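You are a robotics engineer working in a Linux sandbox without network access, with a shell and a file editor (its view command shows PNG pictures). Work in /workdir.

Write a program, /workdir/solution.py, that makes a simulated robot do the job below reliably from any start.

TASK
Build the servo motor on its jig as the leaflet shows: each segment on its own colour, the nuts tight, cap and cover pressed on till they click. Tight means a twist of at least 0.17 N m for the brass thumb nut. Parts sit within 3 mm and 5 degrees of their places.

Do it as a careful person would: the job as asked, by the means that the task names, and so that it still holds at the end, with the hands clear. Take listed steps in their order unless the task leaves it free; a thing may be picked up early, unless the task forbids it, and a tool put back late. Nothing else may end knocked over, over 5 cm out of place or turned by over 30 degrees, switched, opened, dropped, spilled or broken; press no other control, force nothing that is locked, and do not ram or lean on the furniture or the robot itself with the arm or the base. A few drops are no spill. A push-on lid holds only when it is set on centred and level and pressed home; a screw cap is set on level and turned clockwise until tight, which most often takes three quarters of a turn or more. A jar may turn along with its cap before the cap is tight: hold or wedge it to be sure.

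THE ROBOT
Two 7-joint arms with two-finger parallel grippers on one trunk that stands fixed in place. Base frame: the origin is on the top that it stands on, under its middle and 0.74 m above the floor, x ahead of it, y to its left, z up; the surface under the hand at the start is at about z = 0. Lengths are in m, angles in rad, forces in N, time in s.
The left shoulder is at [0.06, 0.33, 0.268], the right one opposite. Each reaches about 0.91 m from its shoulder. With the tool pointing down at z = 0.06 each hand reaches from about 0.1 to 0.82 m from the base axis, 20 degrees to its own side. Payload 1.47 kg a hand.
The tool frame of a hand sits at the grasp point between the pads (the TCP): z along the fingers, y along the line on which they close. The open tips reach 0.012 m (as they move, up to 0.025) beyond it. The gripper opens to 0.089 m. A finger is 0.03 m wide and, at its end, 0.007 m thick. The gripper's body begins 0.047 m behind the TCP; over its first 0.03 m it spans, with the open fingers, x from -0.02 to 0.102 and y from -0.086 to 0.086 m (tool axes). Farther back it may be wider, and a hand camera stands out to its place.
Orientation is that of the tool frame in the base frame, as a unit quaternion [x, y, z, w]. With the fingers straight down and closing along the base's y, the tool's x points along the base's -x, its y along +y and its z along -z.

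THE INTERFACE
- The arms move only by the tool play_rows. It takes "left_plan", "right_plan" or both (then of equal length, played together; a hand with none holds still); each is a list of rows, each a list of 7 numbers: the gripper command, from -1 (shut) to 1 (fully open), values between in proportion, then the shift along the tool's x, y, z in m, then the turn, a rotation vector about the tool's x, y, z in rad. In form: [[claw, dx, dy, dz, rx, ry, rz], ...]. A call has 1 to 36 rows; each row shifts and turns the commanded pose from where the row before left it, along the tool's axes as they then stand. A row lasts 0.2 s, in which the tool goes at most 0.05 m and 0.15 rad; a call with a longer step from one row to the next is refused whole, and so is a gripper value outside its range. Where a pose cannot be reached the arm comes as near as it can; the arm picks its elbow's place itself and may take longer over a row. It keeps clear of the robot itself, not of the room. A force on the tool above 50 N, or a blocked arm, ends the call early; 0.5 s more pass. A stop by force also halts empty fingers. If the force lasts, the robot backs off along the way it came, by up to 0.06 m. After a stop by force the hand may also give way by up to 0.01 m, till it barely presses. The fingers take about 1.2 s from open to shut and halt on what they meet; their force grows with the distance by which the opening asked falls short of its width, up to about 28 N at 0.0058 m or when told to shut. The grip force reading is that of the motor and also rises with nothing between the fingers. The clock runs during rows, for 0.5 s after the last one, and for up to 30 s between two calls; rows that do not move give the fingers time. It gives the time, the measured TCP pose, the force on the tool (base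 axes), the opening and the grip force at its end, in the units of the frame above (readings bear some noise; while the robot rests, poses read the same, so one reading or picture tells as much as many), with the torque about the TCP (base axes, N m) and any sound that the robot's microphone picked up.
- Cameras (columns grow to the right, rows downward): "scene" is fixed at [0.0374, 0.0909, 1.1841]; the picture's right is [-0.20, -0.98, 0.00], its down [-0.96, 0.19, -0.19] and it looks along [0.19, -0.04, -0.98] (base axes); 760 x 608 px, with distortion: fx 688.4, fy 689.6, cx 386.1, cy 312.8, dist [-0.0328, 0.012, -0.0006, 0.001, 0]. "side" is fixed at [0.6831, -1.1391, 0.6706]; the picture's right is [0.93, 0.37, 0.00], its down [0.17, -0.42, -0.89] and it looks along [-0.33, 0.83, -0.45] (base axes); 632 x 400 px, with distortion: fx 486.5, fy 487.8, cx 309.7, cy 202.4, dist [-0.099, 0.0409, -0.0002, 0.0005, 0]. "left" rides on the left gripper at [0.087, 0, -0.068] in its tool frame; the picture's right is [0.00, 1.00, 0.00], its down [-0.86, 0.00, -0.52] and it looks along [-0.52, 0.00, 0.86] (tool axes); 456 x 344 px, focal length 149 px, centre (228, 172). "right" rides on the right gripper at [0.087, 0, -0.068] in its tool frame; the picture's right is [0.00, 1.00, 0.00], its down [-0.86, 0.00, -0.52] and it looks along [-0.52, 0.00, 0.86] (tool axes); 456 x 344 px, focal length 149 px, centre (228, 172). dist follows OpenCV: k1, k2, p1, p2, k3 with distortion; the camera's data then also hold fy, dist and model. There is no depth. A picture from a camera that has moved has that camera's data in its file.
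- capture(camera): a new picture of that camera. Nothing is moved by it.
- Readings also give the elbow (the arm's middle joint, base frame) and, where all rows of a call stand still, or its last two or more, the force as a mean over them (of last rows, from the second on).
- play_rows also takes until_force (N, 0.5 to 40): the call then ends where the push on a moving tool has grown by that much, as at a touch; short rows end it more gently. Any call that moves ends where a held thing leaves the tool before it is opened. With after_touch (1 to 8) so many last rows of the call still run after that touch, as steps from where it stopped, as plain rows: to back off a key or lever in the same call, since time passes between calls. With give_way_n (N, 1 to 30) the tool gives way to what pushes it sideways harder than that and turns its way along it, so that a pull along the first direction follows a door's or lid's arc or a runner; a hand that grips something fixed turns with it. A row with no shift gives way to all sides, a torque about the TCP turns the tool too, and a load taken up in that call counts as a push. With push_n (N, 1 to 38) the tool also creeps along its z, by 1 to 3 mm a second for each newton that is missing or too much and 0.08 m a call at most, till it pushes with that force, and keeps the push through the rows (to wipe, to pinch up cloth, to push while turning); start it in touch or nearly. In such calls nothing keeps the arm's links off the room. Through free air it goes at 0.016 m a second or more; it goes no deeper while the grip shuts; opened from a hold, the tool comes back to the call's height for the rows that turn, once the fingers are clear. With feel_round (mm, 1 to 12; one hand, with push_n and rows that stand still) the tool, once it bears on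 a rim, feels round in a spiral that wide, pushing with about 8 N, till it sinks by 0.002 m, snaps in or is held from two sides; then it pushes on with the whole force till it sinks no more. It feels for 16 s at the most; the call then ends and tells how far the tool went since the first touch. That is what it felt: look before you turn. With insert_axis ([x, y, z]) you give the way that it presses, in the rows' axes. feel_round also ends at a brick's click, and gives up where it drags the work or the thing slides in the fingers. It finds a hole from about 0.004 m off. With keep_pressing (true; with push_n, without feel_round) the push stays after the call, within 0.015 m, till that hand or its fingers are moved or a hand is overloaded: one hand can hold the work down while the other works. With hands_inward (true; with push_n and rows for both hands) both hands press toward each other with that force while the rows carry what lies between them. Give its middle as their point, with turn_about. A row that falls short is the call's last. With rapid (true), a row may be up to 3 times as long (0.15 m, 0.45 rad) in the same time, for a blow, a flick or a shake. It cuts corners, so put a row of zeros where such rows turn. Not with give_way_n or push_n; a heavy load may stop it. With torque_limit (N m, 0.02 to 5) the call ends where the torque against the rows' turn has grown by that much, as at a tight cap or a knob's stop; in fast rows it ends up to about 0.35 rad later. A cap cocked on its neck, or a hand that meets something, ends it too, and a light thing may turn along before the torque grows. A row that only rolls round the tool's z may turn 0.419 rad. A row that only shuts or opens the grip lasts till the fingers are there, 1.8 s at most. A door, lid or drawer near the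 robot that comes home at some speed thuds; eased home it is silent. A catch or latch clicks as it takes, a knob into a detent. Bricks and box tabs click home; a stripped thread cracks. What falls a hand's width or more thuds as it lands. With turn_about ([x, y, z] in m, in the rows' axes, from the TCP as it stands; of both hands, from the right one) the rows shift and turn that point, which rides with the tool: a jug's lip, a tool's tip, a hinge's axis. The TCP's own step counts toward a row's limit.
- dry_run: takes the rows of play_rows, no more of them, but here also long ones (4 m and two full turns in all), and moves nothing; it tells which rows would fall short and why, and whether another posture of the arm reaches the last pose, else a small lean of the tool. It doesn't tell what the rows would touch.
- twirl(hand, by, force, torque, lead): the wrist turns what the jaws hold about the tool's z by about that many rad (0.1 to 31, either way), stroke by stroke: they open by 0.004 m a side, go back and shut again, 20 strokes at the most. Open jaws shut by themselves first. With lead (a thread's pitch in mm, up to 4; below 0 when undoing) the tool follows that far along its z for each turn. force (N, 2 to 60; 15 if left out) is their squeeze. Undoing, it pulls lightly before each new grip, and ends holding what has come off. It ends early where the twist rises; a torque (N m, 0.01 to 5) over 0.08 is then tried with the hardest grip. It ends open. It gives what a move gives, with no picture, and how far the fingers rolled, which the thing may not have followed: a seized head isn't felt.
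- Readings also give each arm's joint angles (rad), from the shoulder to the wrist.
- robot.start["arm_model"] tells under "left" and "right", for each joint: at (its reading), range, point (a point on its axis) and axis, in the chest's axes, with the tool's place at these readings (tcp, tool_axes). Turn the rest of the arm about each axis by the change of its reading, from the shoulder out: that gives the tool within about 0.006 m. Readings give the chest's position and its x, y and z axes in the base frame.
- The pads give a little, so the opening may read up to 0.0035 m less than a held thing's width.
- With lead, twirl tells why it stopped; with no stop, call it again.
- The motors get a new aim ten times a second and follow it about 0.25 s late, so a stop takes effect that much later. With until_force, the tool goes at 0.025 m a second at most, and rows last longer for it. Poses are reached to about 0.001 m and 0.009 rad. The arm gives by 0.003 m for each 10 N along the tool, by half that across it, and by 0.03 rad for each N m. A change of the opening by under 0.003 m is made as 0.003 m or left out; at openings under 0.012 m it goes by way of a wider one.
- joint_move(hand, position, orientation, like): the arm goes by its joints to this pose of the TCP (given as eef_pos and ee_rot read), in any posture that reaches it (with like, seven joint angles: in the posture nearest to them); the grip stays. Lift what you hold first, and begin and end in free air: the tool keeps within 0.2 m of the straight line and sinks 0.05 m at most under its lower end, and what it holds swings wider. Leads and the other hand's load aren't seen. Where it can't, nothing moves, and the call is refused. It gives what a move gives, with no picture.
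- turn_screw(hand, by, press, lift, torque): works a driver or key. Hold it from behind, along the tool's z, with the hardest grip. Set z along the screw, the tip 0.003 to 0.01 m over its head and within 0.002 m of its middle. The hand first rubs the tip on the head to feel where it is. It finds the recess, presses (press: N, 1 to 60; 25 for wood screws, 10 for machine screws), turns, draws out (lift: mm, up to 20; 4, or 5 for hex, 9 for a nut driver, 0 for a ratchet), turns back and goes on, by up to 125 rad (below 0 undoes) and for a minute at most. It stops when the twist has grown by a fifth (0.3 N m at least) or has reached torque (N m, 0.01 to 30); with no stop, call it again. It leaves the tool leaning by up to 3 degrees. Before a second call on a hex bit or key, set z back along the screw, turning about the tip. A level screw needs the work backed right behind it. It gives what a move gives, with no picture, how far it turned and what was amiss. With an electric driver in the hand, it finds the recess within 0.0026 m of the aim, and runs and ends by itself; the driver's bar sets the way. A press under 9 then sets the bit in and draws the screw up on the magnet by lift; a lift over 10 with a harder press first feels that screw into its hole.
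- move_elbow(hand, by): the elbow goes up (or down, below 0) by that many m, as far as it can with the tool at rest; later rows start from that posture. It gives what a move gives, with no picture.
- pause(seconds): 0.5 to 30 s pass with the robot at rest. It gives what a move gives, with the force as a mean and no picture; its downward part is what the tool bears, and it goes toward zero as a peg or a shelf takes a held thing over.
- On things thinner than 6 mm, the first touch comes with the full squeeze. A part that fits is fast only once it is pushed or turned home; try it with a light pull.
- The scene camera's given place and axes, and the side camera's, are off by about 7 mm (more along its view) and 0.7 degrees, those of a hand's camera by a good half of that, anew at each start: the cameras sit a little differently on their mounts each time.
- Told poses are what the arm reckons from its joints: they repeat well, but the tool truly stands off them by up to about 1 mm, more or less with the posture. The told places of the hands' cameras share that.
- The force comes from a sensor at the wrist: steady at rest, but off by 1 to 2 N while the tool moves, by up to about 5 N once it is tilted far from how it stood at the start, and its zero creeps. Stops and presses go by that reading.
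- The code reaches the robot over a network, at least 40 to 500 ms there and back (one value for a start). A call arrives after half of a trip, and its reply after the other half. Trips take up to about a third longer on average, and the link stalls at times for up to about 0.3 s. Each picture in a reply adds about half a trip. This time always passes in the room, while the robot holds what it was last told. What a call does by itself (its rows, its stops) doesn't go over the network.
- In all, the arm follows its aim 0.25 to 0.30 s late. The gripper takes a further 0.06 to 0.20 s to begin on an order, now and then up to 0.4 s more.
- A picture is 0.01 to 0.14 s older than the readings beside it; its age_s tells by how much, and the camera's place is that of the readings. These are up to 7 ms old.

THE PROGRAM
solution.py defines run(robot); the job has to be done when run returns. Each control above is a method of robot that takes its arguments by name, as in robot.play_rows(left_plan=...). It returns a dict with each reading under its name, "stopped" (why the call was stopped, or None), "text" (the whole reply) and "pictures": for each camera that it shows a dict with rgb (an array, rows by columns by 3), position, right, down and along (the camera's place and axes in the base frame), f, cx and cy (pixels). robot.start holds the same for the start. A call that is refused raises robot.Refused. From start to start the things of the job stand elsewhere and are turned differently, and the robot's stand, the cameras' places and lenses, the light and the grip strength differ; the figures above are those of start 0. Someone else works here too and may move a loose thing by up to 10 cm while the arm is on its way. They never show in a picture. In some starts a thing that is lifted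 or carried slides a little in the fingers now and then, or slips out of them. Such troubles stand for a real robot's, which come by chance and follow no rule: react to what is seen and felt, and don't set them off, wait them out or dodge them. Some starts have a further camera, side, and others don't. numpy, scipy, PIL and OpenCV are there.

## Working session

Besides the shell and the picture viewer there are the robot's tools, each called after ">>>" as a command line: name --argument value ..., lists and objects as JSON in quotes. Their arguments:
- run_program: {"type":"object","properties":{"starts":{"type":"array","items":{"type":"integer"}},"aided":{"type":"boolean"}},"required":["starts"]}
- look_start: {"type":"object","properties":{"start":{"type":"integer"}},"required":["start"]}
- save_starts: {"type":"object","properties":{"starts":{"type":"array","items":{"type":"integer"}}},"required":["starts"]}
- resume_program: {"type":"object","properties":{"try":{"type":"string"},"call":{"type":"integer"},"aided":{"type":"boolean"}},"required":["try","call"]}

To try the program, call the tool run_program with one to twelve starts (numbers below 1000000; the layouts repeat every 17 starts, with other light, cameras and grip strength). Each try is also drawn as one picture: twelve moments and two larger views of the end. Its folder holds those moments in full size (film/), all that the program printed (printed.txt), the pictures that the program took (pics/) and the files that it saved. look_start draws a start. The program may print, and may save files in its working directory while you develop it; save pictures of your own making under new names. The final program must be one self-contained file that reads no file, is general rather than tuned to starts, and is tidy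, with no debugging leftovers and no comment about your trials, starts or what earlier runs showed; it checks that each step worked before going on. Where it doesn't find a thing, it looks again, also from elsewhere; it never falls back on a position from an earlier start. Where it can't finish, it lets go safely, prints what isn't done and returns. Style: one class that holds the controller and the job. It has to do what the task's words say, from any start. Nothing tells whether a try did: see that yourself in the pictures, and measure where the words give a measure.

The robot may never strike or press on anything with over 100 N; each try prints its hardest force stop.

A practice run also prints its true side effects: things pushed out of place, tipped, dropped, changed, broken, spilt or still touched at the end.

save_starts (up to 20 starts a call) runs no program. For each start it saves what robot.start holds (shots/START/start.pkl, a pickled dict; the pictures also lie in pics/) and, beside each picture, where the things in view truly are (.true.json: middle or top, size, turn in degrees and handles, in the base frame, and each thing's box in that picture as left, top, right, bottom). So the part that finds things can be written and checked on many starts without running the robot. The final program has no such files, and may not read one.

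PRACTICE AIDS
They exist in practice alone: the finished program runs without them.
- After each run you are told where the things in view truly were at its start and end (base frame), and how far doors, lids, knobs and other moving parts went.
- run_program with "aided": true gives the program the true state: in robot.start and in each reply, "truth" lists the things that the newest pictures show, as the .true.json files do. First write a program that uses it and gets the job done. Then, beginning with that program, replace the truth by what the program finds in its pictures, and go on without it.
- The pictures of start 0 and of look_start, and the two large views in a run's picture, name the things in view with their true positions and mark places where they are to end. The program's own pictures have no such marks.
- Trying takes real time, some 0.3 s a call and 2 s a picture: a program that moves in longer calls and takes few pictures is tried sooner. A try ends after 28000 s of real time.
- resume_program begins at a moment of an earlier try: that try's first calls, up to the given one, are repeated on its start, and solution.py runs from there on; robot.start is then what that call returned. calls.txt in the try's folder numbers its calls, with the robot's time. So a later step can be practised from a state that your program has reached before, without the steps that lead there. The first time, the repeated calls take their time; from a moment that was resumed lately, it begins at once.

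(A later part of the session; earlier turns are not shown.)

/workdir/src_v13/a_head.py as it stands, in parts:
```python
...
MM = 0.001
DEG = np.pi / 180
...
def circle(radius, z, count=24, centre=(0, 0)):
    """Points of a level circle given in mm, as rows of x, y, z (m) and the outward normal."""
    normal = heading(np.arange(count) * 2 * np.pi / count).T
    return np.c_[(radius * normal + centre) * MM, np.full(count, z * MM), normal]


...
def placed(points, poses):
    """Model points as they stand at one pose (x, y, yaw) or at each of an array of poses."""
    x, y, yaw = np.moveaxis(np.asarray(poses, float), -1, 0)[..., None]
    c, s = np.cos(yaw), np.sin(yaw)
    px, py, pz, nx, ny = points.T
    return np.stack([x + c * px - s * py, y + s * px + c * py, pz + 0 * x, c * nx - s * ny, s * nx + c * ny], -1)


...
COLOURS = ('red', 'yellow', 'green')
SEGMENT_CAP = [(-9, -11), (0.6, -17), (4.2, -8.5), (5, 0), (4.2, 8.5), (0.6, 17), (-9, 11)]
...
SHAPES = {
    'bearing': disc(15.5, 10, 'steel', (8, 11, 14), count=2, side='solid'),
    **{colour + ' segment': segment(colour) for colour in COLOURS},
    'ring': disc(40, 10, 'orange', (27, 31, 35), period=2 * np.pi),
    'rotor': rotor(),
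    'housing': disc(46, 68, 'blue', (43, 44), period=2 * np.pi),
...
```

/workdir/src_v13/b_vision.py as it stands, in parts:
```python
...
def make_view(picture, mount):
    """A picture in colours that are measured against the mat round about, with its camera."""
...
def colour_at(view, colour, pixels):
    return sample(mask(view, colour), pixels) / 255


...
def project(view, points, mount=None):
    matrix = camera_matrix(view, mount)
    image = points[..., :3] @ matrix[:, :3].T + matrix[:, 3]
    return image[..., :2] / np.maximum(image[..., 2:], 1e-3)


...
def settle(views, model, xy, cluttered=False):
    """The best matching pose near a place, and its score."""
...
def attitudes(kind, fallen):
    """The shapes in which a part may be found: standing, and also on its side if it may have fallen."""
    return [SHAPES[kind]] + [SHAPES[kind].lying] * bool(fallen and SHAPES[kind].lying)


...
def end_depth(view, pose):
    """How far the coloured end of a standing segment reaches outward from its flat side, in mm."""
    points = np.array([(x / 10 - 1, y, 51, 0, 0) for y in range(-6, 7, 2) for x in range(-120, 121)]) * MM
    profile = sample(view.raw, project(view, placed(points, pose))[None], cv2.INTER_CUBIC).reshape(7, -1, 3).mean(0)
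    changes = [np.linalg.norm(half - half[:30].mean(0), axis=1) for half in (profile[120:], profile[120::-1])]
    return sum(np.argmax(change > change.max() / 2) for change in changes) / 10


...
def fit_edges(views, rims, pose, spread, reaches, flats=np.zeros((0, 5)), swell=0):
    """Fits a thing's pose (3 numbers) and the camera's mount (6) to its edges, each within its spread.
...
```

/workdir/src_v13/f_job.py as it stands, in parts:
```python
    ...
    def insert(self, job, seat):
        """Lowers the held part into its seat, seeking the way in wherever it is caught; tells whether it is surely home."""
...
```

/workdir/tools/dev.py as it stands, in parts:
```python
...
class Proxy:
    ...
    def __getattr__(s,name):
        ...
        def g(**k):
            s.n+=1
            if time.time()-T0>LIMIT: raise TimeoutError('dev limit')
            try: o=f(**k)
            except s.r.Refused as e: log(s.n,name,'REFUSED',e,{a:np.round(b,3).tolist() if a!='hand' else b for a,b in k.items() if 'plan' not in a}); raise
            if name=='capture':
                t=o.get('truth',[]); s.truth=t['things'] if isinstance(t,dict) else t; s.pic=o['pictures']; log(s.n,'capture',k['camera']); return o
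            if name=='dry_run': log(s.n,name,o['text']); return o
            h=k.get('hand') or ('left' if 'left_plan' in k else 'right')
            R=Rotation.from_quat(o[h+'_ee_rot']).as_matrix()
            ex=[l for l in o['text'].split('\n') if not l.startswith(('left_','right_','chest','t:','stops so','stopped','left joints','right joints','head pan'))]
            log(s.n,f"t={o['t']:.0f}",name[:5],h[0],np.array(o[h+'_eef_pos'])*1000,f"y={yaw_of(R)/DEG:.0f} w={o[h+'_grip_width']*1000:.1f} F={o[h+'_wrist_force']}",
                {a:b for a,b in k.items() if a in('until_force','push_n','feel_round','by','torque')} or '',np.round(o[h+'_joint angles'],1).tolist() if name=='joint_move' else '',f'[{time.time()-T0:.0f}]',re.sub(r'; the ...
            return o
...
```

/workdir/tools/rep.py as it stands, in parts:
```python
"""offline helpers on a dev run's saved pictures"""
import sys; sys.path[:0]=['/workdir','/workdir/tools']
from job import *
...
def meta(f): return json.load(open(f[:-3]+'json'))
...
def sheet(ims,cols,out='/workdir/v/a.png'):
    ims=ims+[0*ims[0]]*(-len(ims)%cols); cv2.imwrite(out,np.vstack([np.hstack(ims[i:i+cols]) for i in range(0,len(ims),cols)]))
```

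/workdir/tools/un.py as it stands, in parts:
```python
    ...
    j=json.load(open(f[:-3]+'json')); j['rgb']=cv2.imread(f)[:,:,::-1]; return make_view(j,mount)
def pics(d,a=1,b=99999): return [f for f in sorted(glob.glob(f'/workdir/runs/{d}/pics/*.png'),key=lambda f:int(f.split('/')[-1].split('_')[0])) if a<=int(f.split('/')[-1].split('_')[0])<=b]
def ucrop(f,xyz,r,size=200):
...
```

>>> run_program --starts '[7045,7046,7047,7048,7049,7050,7051,7052]'

```text
start 7045: the program ran to its end; ended at 1826 s after 617 calls; force stops 0; side effects: none; picture: runs/076_start7045/film.png
truly, at the start (base frame, m): motor bearing middle [0.363, -0.122, 0.005], turned -96.0 degrees; motor bearing middle [0.181, -0.057, 0.005], turned -23.0 degrees; yellow stator segment middle [0.264, 0.297, 0.026], turned 67.0 degrees; green stator segment middle [0.255, -0.08, 0.026], turned 5.0 degrees; red stator segment middle [0.293, 0.159, 0.026], turned -18.0 degrees; yellow stator segment middle [0.437, -0.18, 0.026], turned 167.0 degrees; green stator segment middle [0.34, -0.055, 0.026], turned 33.0 degrees; red stator segment middle [0.199, -0.25, 0.026], turned -99.0 degrees; orange bus ring middle [0.475, 0.098, 0.005], turned -50.0 degrees; blue stator housing middle [0.214, -0.446, 0.034], turned -51.0 degrees; servo rotor middle [0.346, -0.581, 0.07], turned 140.0 degrees; front shield middle [0.485, -0.609, 0.014], turned -1.0 degrees; brown lip seal middle [0.281, -0.348, 0.005], turned -128.0 degrees; black shaft spacer middle [0.151, -0.703, 0.005], turned 81.0 degrees; toothed pulley middle [0.373, -0.759, 0.011], turned 178.0 degrees; brass thumb nut middle [0.235, -0.639, 0.007], turned 48.0 degrees
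truly, at the end (base frame, m): motor bearing middle [0.34, -0.25, 0.097], turned -143.0 degrees; yellow stator segment middle [0.339, -0.282, 0.054], turned -90.0 degrees; green stator segment middle [0.367, -0.265, 0.054], turned -30.0 degrees; yellow stator segment middle [0.34, -0.219, 0.054], turned 90.0 degrees; green stator segment middle [0.313, -0.235, 0.054], turned 149.0 degrees; red stator segment middle [0.367, -0.235, 0.054], turned 32.0 degrees; orange bus ring middle [0.34, -0.25, 0.08], turned -94.0 degrees; blue stator housing middle [0.34, -0.25, 0.062], turned -87.0 degrees; servo rotor middle [0.34, -0.25, 0.099], turned -160.0 degrees; front shield middle [0.336, -0.243, 0.105], turned 29.0 degrees; black shaft spacer middle [0.34, -0.25, 0.131], turned 170.0 degrees; toothed pulley middle [0.34, -0.25, 0.147], turned -107.0 degrees; brass thumb nut middle [0.313, -0.203, 0.112], turned 53.0 degrees; brass thumb nut middle [0.394, -0.25, 0.112], turned 41.0 degrees; brass thumb nut middle [0.313, -0.297, 0.112], turned 103.0 degrees; red shaft cap middle [0.34, -0.25, 0.166], turned 166.0 degrees

start 7046: the program ran to its end; ended at 2279 s after 731 calls; force stops 0; side effects: none; picture: runs/076_start7046/film.png
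truly, at the start (base frame, m): motor bearing middle [0.219, 0.23, 0.005], turned 40.0 degrees; motor bearing middle [0.361, 0.411, 0.005], turned 145.0 degrees; yellow stator segment middle [0.374, 0.261, 0.026], turned 163.0 degrees; green stator segment middle [0.441, 0.046, 0.026], turned 25.0 degrees; red stator segment middle [0.447, 0.418, 0.026], turned -63.0 degrees; yellow stator segment middle [0.311, 0.313, 0.026], turned 4.0 degrees; green stator segment middle [0.508, 0.536, 0.026], turned -144.0 degrees; red stator segment middle [0.516, 0.318, 0.026], turned -69.0 degrees; orange bus ring middle [0.61, 0.403, 0.005], turned 76.0 degrees; blue stator housing middle [0.496, -0.274, 0.034], turned -108.0 degrees; servo rotor middle [0.295, -0.183, 0.07], turned 100.0 degrees; front shield middle [0.37, -0.482, 0.014], turned -80.0 degrees; brown lip seal middle [0.248, -0.414, 0.005], turned 142.0 degrees; black shaft spacer middle [0.264, -0.047, 0.005], turned 165.0 degrees; toothed pulley middle [0.2, -0.481, 0.011], turned 1.0 degrees; brass thumb nut middle [0.201, -0.315, 0.007], turned 118.0 degrees
truly, at the end (base frame, m): motor bearing middle [0.341, 0.05, 0.097], turned 24.0 degrees; motor bearing middle [0.34, 0.05, 0.033], turned 114.0 degrees; yellow stator segment middle [0.34, 0.082, 0.054], turned 91.0 degrees; green stator segment middle [0.313, 0.065, 0.054], turned 149.0 degrees; red stator segment middle [0.367, 0.065, 0.054], turned 31.0 degrees; yellow stator segment middle [0.339, 0.018, 0.054], turned -90.0 degrees; green stator segment middle [0.368, 0.034, 0.054], turned -30.0 degrees; red stator segment middle [0.313, 0.034, 0.054], turned -149.0 degrees; blue stator housing middle [0.34, 0.05, 0.062], turned -59.0 degrees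; servo rotor middle [0.341, 0.05, 0.099], turned 116.0 degrees; front shield middle [0.336, 0.058, 0.105], turned 30.0 degrees; brown lip seal middle [0.341, 0.05, 0.119], turned -127.0 degrees; black shaft spacer middle [0.341, 0.05, 0.131], turned 136.0 degrees; toothed pulley middle [0.341, 0.05, 0.147], turned 107.0 degrees; brass thumb nut middle [0.313, 0.003, 0.112], turned 154.0 degrees; brass thumb nut middle [0.394, 0.05, 0.112], turned 68.0 degrees

start 7047: the program ran to its end; ended at 2020 s after 785 calls; force stops 0; side effects: none; picture: runs/076_start7047/film.png
truly, at the start (base frame, m): motor bearing middle [0.242, -0.107, 0.005], turned -3.0 degrees; motor bearing middle [0.409, 0.101, 0.005], turned -56.0 degrees; yellow stator segment middle [0.581, 0.128, 0.026], turned -137.0 degrees; green stator segment middle [0.135, 0.037, 0.026], turned 17.0 degrees; red stator segment middle [0.119, 0.1, 0.026], turned 88.0 degrees; yellow stator segment middle [0.239, 0.052, 0.026], turned 109.0 degrees; green stator segment middle [0.392, -0.134, 0.026], turned 150.0 degrees; red stator segment middle [0.344, 0.103, 0.026], turned -65.0 degrees; orange bus ring middle [0.224, 0.234, 0.005], turned 3.0 degrees; blue stator housing middle [0.199, -0.448, 0.034], turned -110.0 degrees; servo rotor middle [0.355, -0.404, 0.07], turned -113.0 degrees; front shield middle [0.479, -0.612, 0.014], turned -171.0 degrees; brown lip seal middle [0.194, -0.272, 0.005], turned 31.0 degrees; black shaft spacer middle [0.42, -0.5, 0.005], turned -119.0 degrees; toothed pulley middle [0.334, -0.531, 0.011], turned -53.0 degrees; brass thumb nut middle [0.342, -0.469, 0.007], turned -132.0 degrees
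truly, at the end (base frame, m): motor bearing middle [0.34, -0.25, 0.097], turned -35.0 degrees; motor bearing middle [0.34, -0.25, 0.033], turned -126.0 degrees; yellow stator segment middle [0.34, -0.281, 0.054], turned -89.0 degrees; green stator segment middle [0.368, -0.265, 0.054], turned -30.0 degrees; red stator segment middle [0.367, -0.235, 0.054], turned 33.0 degrees; yellow stator segment middle [0.34, -0.219, 0.054], turned 89.0 degrees; green stator segment middle [0.313, -0.235, 0.054], turned 148.0 degrees; red stator segment middle [0.313, -0.266, 0.054], turned -149.0 degrees; orange bus ring middle [0.34, -0.249, 0.08], turned 92.0 degrees; blue stator housing middle [0.34, -0.25, 0.062], turned -146.0 degrees; servo rotor middle [0.34, -0.25, 0.099], turned -85.0 degrees; front shield middle [0.349, -0.25, 0.105], turned -90.0 degrees; brown lip seal middle [0.34, -0.25, 0.119], turned 9.0 degrees; black shaft spacer middle [0.339, -0.25, 0.131], turned -73.0 degrees; toothed pulley middle [0.34, -0.25, 0.147], turned -7.0 degrees; brass thumb nut middle [0.313, -0.203, 0.112], turned -169.0 degrees
the red segment slipped out of the fingers
the seal slipped out of the fingers

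start 7048: the program ran to its end; ended at 1867 s after 734 calls; force stops 0; side effects: none; picture: runs/076_start7048/film.png
truly, at the start (base frame, m): motor bearing middle [0.407, 0.021, 0.005], turned -63.0 degrees; motor bearing middle [0.083, -0.063, 0.005], turned -129.0 degrees; yellow stator segment middle [0.306, 0.001, 0.026], turned 96.0 degrees; green stator segment middle [0.191, -0.115, 0.026], turned 174.0 degrees; red stator segment middle [0.2, 0.095, 0.026], turned 165.0 degrees; yellow stator segment middle [0.232, 0.344, 0.026], turned -80.0 degrees; green stator segment middle [0.178, 0.207, 0.026], turned -4.0 degrees; red stator segment middle [0.26, 0.261, 0.026], turned 41.0 degrees; orange bus ring middle [0.294, 0.124, 0.005], turned 145.0 degrees; blue stator housing middle [0.106, -0.542, 0.034], turned -34.0 degrees; servo rotor middle [0.385, -0.13, 0.07], turned -141.0 degrees; front shield middle [0.422, -0.55, 0.014], turned 165.0 degrees; brown lip seal middle [0.139, -0.13, 0.005], turned 32.0 degrees; black shaft spacer middle [0.185, -0.393, 0.005], turned -119.0 degrees; toothed pulley middle [0.386, -0.431, 0.011], turned 89.0 degrees; brass thumb nut middle [0.14, -0.041, 0.007], turned -79.0 degrees
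truly, at the end (base frame, m): motor bearing middle [0.29, -0.15, 0.033], turned -108.0 degrees; motor bearing middle [0.29, -0.15, 0.097], turned -92.0 degrees; yellow stator segment middle [0.29, -0.119, 0.054], turned 89.0 degrees; green stator segment middle [0.317, -0.165, 0.054], turned -30.0 degrees; red stator segment middle [0.317, -0.134, 0.054], turned 30.0 degrees; yellow stator segment middle [0.29, -0.182, 0.054], turned -90.0 degrees; green stator segment middle [0.263, -0.134, 0.054], turned 149.0 degrees; red stator segment middle [0.262, -0.166, 0.054], turned -151.0 degrees; orange bus ring middle [0.29, -0.15, 0.08], turned 131.0 degrees; blue stator housing middle [0.29, -0.15, 0.062], turned 41.0 degrees; servo rotor middle [0.29, -0.15, 0.099], turned 175.0 degrees; front shield middle [0.299, -0.15, 0.105], turned -90.0 degrees; brown lip seal middle [0.29, -0.15, 0.119], turned 8.0 degrees; black shaft spacer middle [0.29, -0.15, 0.131], turned -48.0 degrees; toothed pulley middle [0.29, -0.15, 0.147], turned 149.0 degrees; brass thumb nut middle [0.263, -0.103, 0.112], turned -53.0 degrees
the fingers did not close on the nut
the nut is no longer where it was seen

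start 7049: the program ran to its end; ended at 1821 s after 650 calls; force stops 0; side effects: none; picture: runs/076_start7049/film.png
truly, at the start (base frame, m): motor bearing middle [0.28, 0.157, 0.005], turned 7.0 degrees; motor bearing middle [0.576, 0.392, 0.005], turned 139.0 degrees; yellow stator segment middle [0.452, -0.075, 0.026], turned -147.0 degrees; green stator segment middle [0.364, 0.114, 0.026], turned 107.0 degrees; red stator segment middle [0.595, 0.237, 0.026], turned -89.0 degrees; yellow stator segment middle [0.429, 0.235, 0.026], turned 67.0 degrees; green stator segment middle [0.444, 0.068, 0.026], turned -117.0 degrees; red stator segment middle [0.354, 0.258, 0.026], turned 124.0 degrees; orange bus ring middle [0.241, 0.349, 0.005], turned 91.0 degrees; blue stator housing middle [0.466, -0.335, 0.034], turned -77.0 degrees; servo rotor middle [0.388, -0.154, 0.07], turned 81.0 degrees; front shield middle [0.358, -0.533, 0.014], turned 126.0 degrees; brown lip seal middle [0.221, -0.044, 0.005], turned -16.0 degrees; black shaft spacer middle [0.328, -0.308, 0.005], turned -49.0 degrees; toothed pulley middle [0.289, -0.219, 0.011], turned -34.0 degrees; brass thumb nut middle [0.16, 0.016, 0.007], turned 172.0 degrees
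truly, at the end (base frame, m): motor bearing middle [0.34, -0.05, 0.097], turned -8.0 degrees; motor bearing middle [0.34, -0.05, 0.033], turned 126.0 degrees; yellow stator segment middle [0.34, -0.082, 0.054], turned -89.0 degrees; green stator segment middle [0.312, -0.034, 0.054], turned 150.0 degrees; yellow stator segment middle [0.34, -0.018, 0.054], turned 91.0 degrees; green stator segment middle [0.367, -0.066, 0.054], turned -30.0 degrees; red stator segment middle [0.313, -0.066, 0.054], turned -150.0 degrees; orange bus ring middle [0.34, -0.05, 0.08], turned 91.0 degrees; blue stator housing middle [0.34, -0.05, 0.062], turned -48.0 degrees; servo rotor middle [0.34, -0.05, 0.099], turned 81.0 degrees; front shield middle [0.336, -0.057, 0.105], turned 149.0 degrees; brown lip seal middle [0.34, -0.05, 0.119], turned -145.0 degrees; black shaft spacer middle [0.34, -0.05, 0.131], turned -4.0 degrees; toothed pulley middle [0.34, -0.049, 0.147], turned 10.0 degrees; brass thumb nut middle [0.394, -0.05, 0.112], turned 119.0 degrees; brass thumb nut middle [0.313, -0.097, 0.112], turned 30.0 degrees
the pulley is no longer where it was seen

start 7050: the program ran to its end; ended at 1881 s after 663 calls; force stops 0; side effects: none; picture: runs/076_start7050/film.png
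truly, at the start (base frame, m): motor bearing middle [0.345, 0.307, 0.005], turned 130.0 degrees; motor bearing middle [0.388, 0.076, 0.005], turned 179.0 degrees; yellow stator segment middle [0.309, 0.062, 0.026], turned -165.0 degrees; green stator segment middle [0.518, 0.11, 0.026], turned 69.0 degrees; red stator segment middle [0.26, 0.384, 0.026], turned -138.0 degrees; yellow stator segment middle [0.211, -0.091, 0.026], turned -58.0 degrees; green stator segment middle [0.411, -0.016, 0.026], turned -14.0 degrees; red stator segment middle [0.461, -0.012, 0.026], turned 98.0 degrees; orange bus ring middle [0.165, 0.035, 0.005], turned -131.0 degrees; blue stator housing middle [0.272, -0.414, 0.034], turned -169.0 degrees; servo rotor middle [0.381, -0.54, 0.07], turned -129.0 degrees; front shield middle [0.569, -0.512, 0.014], turned -87.0 degrees; brown lip seal middle [0.423, -0.612, 0.005], turned -66.0 degrees; black shaft spacer middle [0.125, -0.481, 0.005], turned -142.0 degrees; toothed pulley middle [0.463, -0.466, 0.011], turned -108.0 degrees; brass thumb nut middle [0.165, -0.255, 0.007], turned -144.0 degrees
truly, at the end (base frame, m): motor bearing middle [0.34, -0.15, 0.033], turned 126.0 degrees; motor bearing middle [0.34, -0.15, 0.097], turned 165.0 degrees; yellow stator segment middle [0.34, -0.119, 0.054], turned 89.0 degrees; green stator segment middle [0.367, -0.166, 0.054], turned -30.0 degrees; red stator segment middle [0.367, -0.135, 0.054], turned 30.0 degrees; yellow stator segment middle [0.34, -0.182, 0.054], turned -90.0 degrees; green stator segment middle [0.313, -0.134, 0.054], turned 149.0 degrees; red stator segment middle [0.312, -0.166, 0.054], turned -149.0 degrees; orange bus ring middle [0.34, -0.15, 0.08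], turned -117.0 degrees; blue stator housing middle [0.34, -0.15, 0.062], turned -137.0 degrees; servo rotor middle [0.34, -0.15, 0.099], turned -68.0 degrees; front shield middle [0.349, -0.15, 0.105], turned -90.0 degrees; toothed pulley middle [0.34, -0.15, 0.147], turned -62.0 degrees; brass thumb nut middle [0.313, -0.103, 0.112], turned -82.0 degrees; brass thumb nut middle [0.313, -0.197, 0.112], turned 101.0 degrees; brass thumb nut middle [0.394, -0.15, 0.112], turned 45.0 degrees
the fingers did not close on the bearing
the bearing is no longer where it was seen

start 7051: the program ran to its end; ended at 2145 s after 813 calls; force stops 0; side effects: none; picture: runs/076_start7051/film.png
truly, at the start (base frame, m): motor bearing middle [0.137, 0.043, 0.005], turned 131.0 degrees; motor bearing middle [0.525, 0.108, 0.005], turned -122.0 degrees; yellow stator segment middle [0.607, 0.217, 0.026], turned -96.0 degrees; green stator segment middle [0.379, 0.033, 0.026], turned -25.0 degrees; red stator segment middle [0.339, 0.351, 0.026], turned -80.0 degrees; yellow stator segment middle [0.438, -0.141, 0.026], turned -62.0 degrees; green stator segment middle [0.46, 0.245, 0.026], turned 102.0 degrees; red stator segment middle [0.468, -0.286, 0.026], turned -128.0 degrees; orange bus ring middle [0.292, 0.045, 0.005], turned -94.0 degrees; blue stator housing middle [0.408, -0.448, 0.034], turned -98.0 degrees; servo rotor middle [0.211, -0.323, 0.07], turned 168.0 degrees; front shield middle [0.448, -0.592, 0.014], turned 72.0 degrees; brown lip seal middle [0.324, -0.267, 0.005], turned -156.0 degrees; black shaft spacer middle [0.288, -0.529, 0.005], turned -179.0 degrees; toothed pulley middle [0.285, -0.444, 0.011], turned -110.0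 degrees; brass thumb nut middle [0.287, -0.039, 0.007], turned -96.0 degrees
truly, at the end (base frame, m): motor bearing middle [0.34, -0.15, 0.033], turned 158.0 degrees; yellow stator segment middle [0.34, -0.182, 0.054], turned -90.0 degrees; green stator segment middle [0.368, -0.166, 0.054], turned -29.0 degrees; red stator segment middle [0.313, -0.166, 0.054], turned -149.0 degrees; yellow stator segment middle [0.34, -0.118, 0.054], turned 90.0 degrees; green stator segment middle [0.313, -0.135, 0.054], turned 148.0 degrees; red stator segment middle [0.367, -0.135, 0.054], turned 33.0 degrees; orange bus ring middle [0.34, -0.15, 0.08], turned -109.0 degrees; blue stator housing middle [0.34, -0.15, 0.062], turned -39.0 degrees; servo rotor middle [0.34, -0.15, 0.099], turned -163.0 degrees; front shield middle [0.335, -0.158, 0.105], turned 150.0 degrees; brown lip seal middle [0.34, -0.15, 0.119], turned -53.0 degrees; black shaft spacer middle [0.34, -0.15, 0.131], turned -104.0 degrees; toothed pulley middle [0.34, -0.15, 0.147], turned -50.0 degrees; brass thumb nut middle [0.313, -0.197, 0.112], turned -152.0 degrees; brass thumb nut middle [0.394, -0.15, 0.112], turned 111.0 degrees
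the bearing slipped out of the fingers
the green segment slipped out of the fingers
the yellow segment slipped out of the fingers

start 7052: the program ran to its end; ended at 1692 s after 645 calls; force stops 0; side effects: none; picture: runs/076_start7052/film.png
truly, at the start (base frame, m): motor bearing middle [0.343, 0.197, 0.005], turned -10.0 degrees; motor bearing middle [0.131, 0.117, 0.005], turned 112.0 degrees; yellow stator segment middle [0.352, 0.036, 0.026], turned -113.0 degrees; green stator segment middle [0.21, 0.027, 0.026], turned 85.0 degrees; red stator segment middle [0.286, 0.148, 0.026], turned 143.0 degrees; yellow stator segment middle [0.337, 0.418, 0.026], turned -22.0 degrees; green stator segment middle [0.291, 0.06, 0.026], turned -157.0 degrees; red stator segment middle [0.094, 0.017, 0.026], turned -14.0 degrees; orange bus ring middle [0.488, 0.237, 0.005], turned -95.0 degrees; blue stator housing middle [0.102, -0.121, 0.034], turned 17.0 degrees; servo rotor middle [0.385, -0.033, 0.07], turned -18.0 degrees; front shield middle [0.567, -0.397, 0.014], turned 43.0 degrees; brown lip seal middle [0.357, -0.355, 0.005], turned 61.0 degrees; black shaft spacer middle [0.211, -0.3, 0.005], turned 130.0 degrees; toothed pulley middle [0.23, -0.393, 0.011], turned 8.0 degrees; brass thumb nut middle [0.142, -0.233, 0.007], turned 89.0 degrees
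truly, at the end (base frame, m): motor bearing middle [0.29, -0.1, 0.033], turned -98.0 degrees; motor bearing middle [0.29, -0.1, 0.097], turned 99.0 degrees; yellow stator segment middle [0.29, -0.132, 0.054], turned -90.0 degrees; green stator segment middle [0.317, -0.115, 0.054], turned -32.0 degrees; red stator segment middle [0.262, -0.116, 0.054], turned -149.0 degrees; yellow stator segment middle [0.29, -0.069, 0.054], turned 90.0 degrees; green stator segment middle [0.263, -0.084, 0.054], turned 149.0 degrees; orange bus ring middle [0.29, -0.1, 0.08], turned -125.0 degrees; blue stator housing middle [0.29, -0.1, 0.062], turned -56.0 degrees; servo rotor middle [0.29, -0.1, 0.099], turned -33.0 degrees; front shield middle [0.286, -0.107, 0.105], turned 149.0 degrees; brown lip seal middle [0.29, -0.1, 0.119], turned 110.0 degrees; black shaft spacer middle [0.29, -0.1, 0.131], turned 160.0 degrees; toothed pulley middle [0.29, -0.1, 0.147], turned 68.0 degrees; brass thumb nut middle [0.263, -0.147, 0.112], turned 66.0 degrees; brass thumb nut middle [0.344, -0.1, 0.112], turned -176.0 degrees
```

```bash
cd /workdir; cmp solution.py final.py && echo same; cat tools/ends.py; python3 tools/ends.py 076; ls runs/076_start7051 runs/076_start7051/pics | head -30; cat runs/076_start7051/pics/$(ls runs/076_start7051/pics | grep json | tail -1); tail -3 runs/076_start7051/calls.txt | cut -c1-200
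```

```text
same
"""last film frame of each try of a run: ends.py RUN"""
import sys,glob,cv2,numpy as np
ims=[]
for d in sorted(glob.glob(f'/workdir/runs/{sys.argv[1]}_*')):
    im=cv2.imread(sorted(glob.glob(d+'/film/*.png'))[-1])
    im=cv2.resize(im,(400,320),interpolation=cv2.INTER_AREA); cv2.putText(im,d[-4:],(4,16),0,.6,(0,255,255),2); ims.append(im)
ims+=[0*ims[0]]*(-len(ims)%4)
cv2.imwrite('/workdir/v/a.png',np.vstack([np.hstack(ims[i:i+4]) for i in range(0,len(ims),4)]))
runs/076_start7051:
calls.txt
film
film.png
pics
printed.txt
solution.py

runs/076_start7051/pics:
000_left.json
000_left.png
000_right.json
000_right.png
000_scene.json
000_scene.png
000_side.json
000_side.png
010_left.json
010_left.png
012_left.json
012_left.png
016_left.json
016_left.png
018_left.json
018_left.png
020_left.json
020_left.png
023_left.json
023_left.png
025_left.json
{"position": [0.2651, 0.2629, 0.1372], "right": [0.9728, -0.2317, -0.0002], "down": [-0.1983, -0.8325, 0.5173], "along": [-0.12, -0.5032, -0.8558], "f": 149.2, "cx": 228.0, "cy": 172.0, "age_s": 0.04}811 2139.7 s play_rows
812 2141.7 s joint_move
813 2144.5 s joint_move
```

View /workdir/v/a.png

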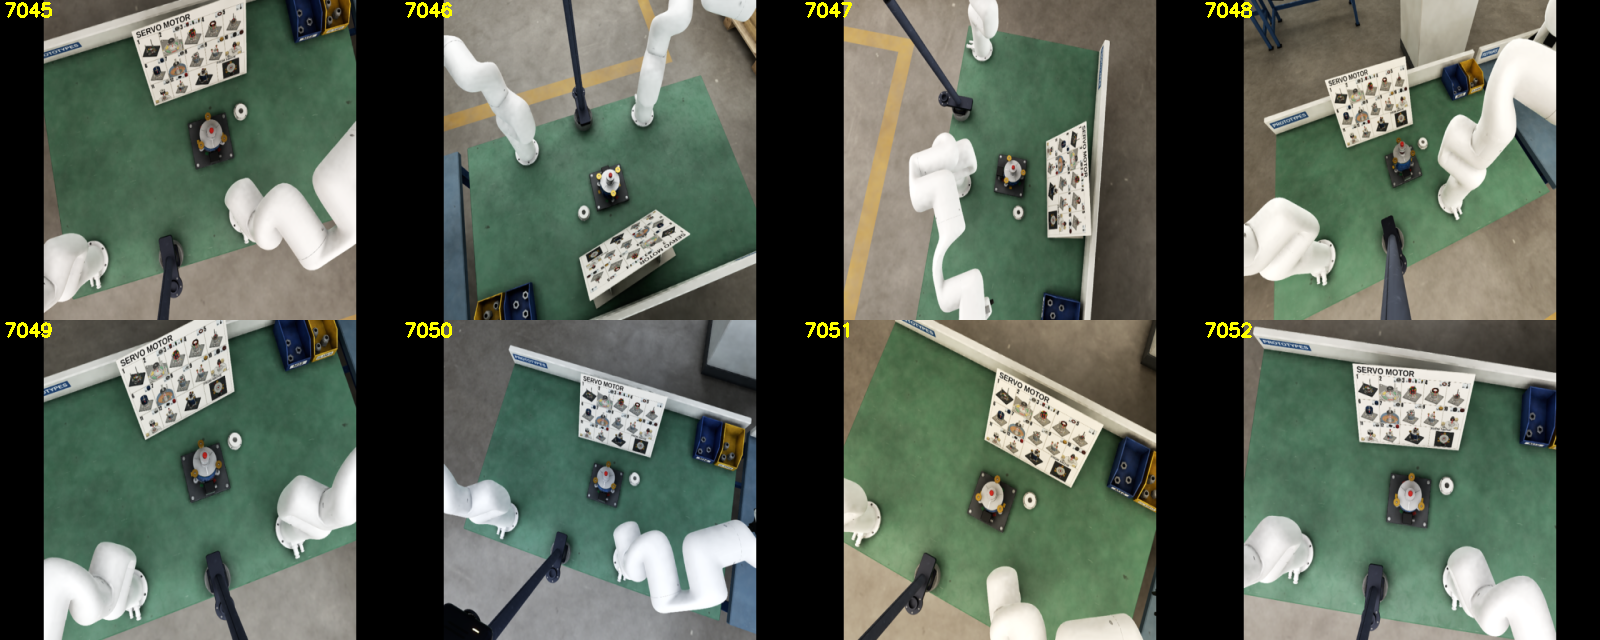

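```bash
cd /workdir; cat > tools/segs.py <<'E'
"""close looks at segments in an unaided try: segs.py RUN_start..."""
import sys; sys.path.insert(0,'/workdir/tools')
from rep import *
rows=[]
for d in sys.argv[1:]:
    ims=[]; txt=[]
    for f in sorted(glob.glob(f'/workdir/runs/{d}/pics/*.png'),key=lambda f:int(f.split('/')[-1].split('_')[0])):
        if not re.search('left|right',f.split('/')[-1]): continue
        j=meta(f)
        if j['position'][2]>.215: continue
        j['rgb']=cv2.imread(f)[:,:,::-1]; v=make_view(j,np.zeros(6)); best=(0,)
        for c in COLOURS:
            for m in attitudes(c+' segment',True):
                if colour_at(v,c,project(v,np.array([[*v.position[:2]+o,.03] for o in circle(12,0,8)[:,:2]]+[[*v.position[:2]+o,.015] for o in circle(21,0,16)[:,:2]]))[None]).max()<.5: continue
                p,s=settle([v],m,v.position[:2],cluttered=True); best=max(best,(s,c,m,p),key=lambda b:b[0])
        if best[0]<.5: continue
        s,c,m,p=best; n=f.split('/')[-1].split('_')[0]; st=m is SHAPES[c+' segment']
        if st:
            p=max((fit_edges([v],m.rims,p+(0,0,a),(3*MM,3*MM,10*DEG),(4,3,2,1.5),swell=.5)[::-1] for a in (0,np.pi)),key=lambda r:r[0])[1][:3]
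        lab=f'{n} {c[:3]} '+(f'{end_depth(v,p):.1f}' if st else 'lying'); txt.append(lab+f' ({p[0]*1000:.0f},{p[1]*1000:.0f})')
        g=np.linspace(-30,30,150)*MM; X,Y=np.meshgrid(g,g); P=np.c_[X.ravel(),Y.ravel(),np.full(X.size,.051 if st else .012),np.zeros((X.size,2))]
        px=project(v,placed(P,p)).reshape(*X.shape,2).astype('f4'); im=cv2.remap(cv2.imread(f),px[...,0],px[...,1],cv2.INTER_CUBIC)
        if st: cv2.polylines(im,[np.int32((np.array(SEGMENT_CAP)+30)*2.5*8)],True,(255,255,255),1,cv2.LINE_AA,3)
        cv2.putText(im,d[-4:]+' '+lab,(2,12),0,.36,(255,255,0),1); ims.append(im)
    print(d,'|'.join(txt)); rows+=ims+[0*ims[0]]*(-len(ims)%11)
sheet(rows,11)
E
python3 tools/segs.py 076_start7047 076_start7051
```

```text
076_start7047 124 yel 14.5 (242,55)|150 gre 13.6 (394,-137)|182 red 13.7 (348,103)|218 yel 14.3 (585,127)|239 gre 14.4 (139,35)|264 gre 13.7 (227,28)|288 red 14.6 (117,98)|307 red 14.5 (165,-22)|353 red 13.9 (365,-122)
076_start7051 149 gre 13.8 (454,244)|176 gre lying (464,225)|201 gre 13.8 (456,221)|209 gre 13.6 (468,224)|235 red 14.0 (336,345)|255 yel 14.0 (602,217)|275 gre 13.8 (382,36)|298 red 13.6 (471,-282)|322 yel 14.0 (440,-138)|371 yel 14.1 (459,-101)
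```

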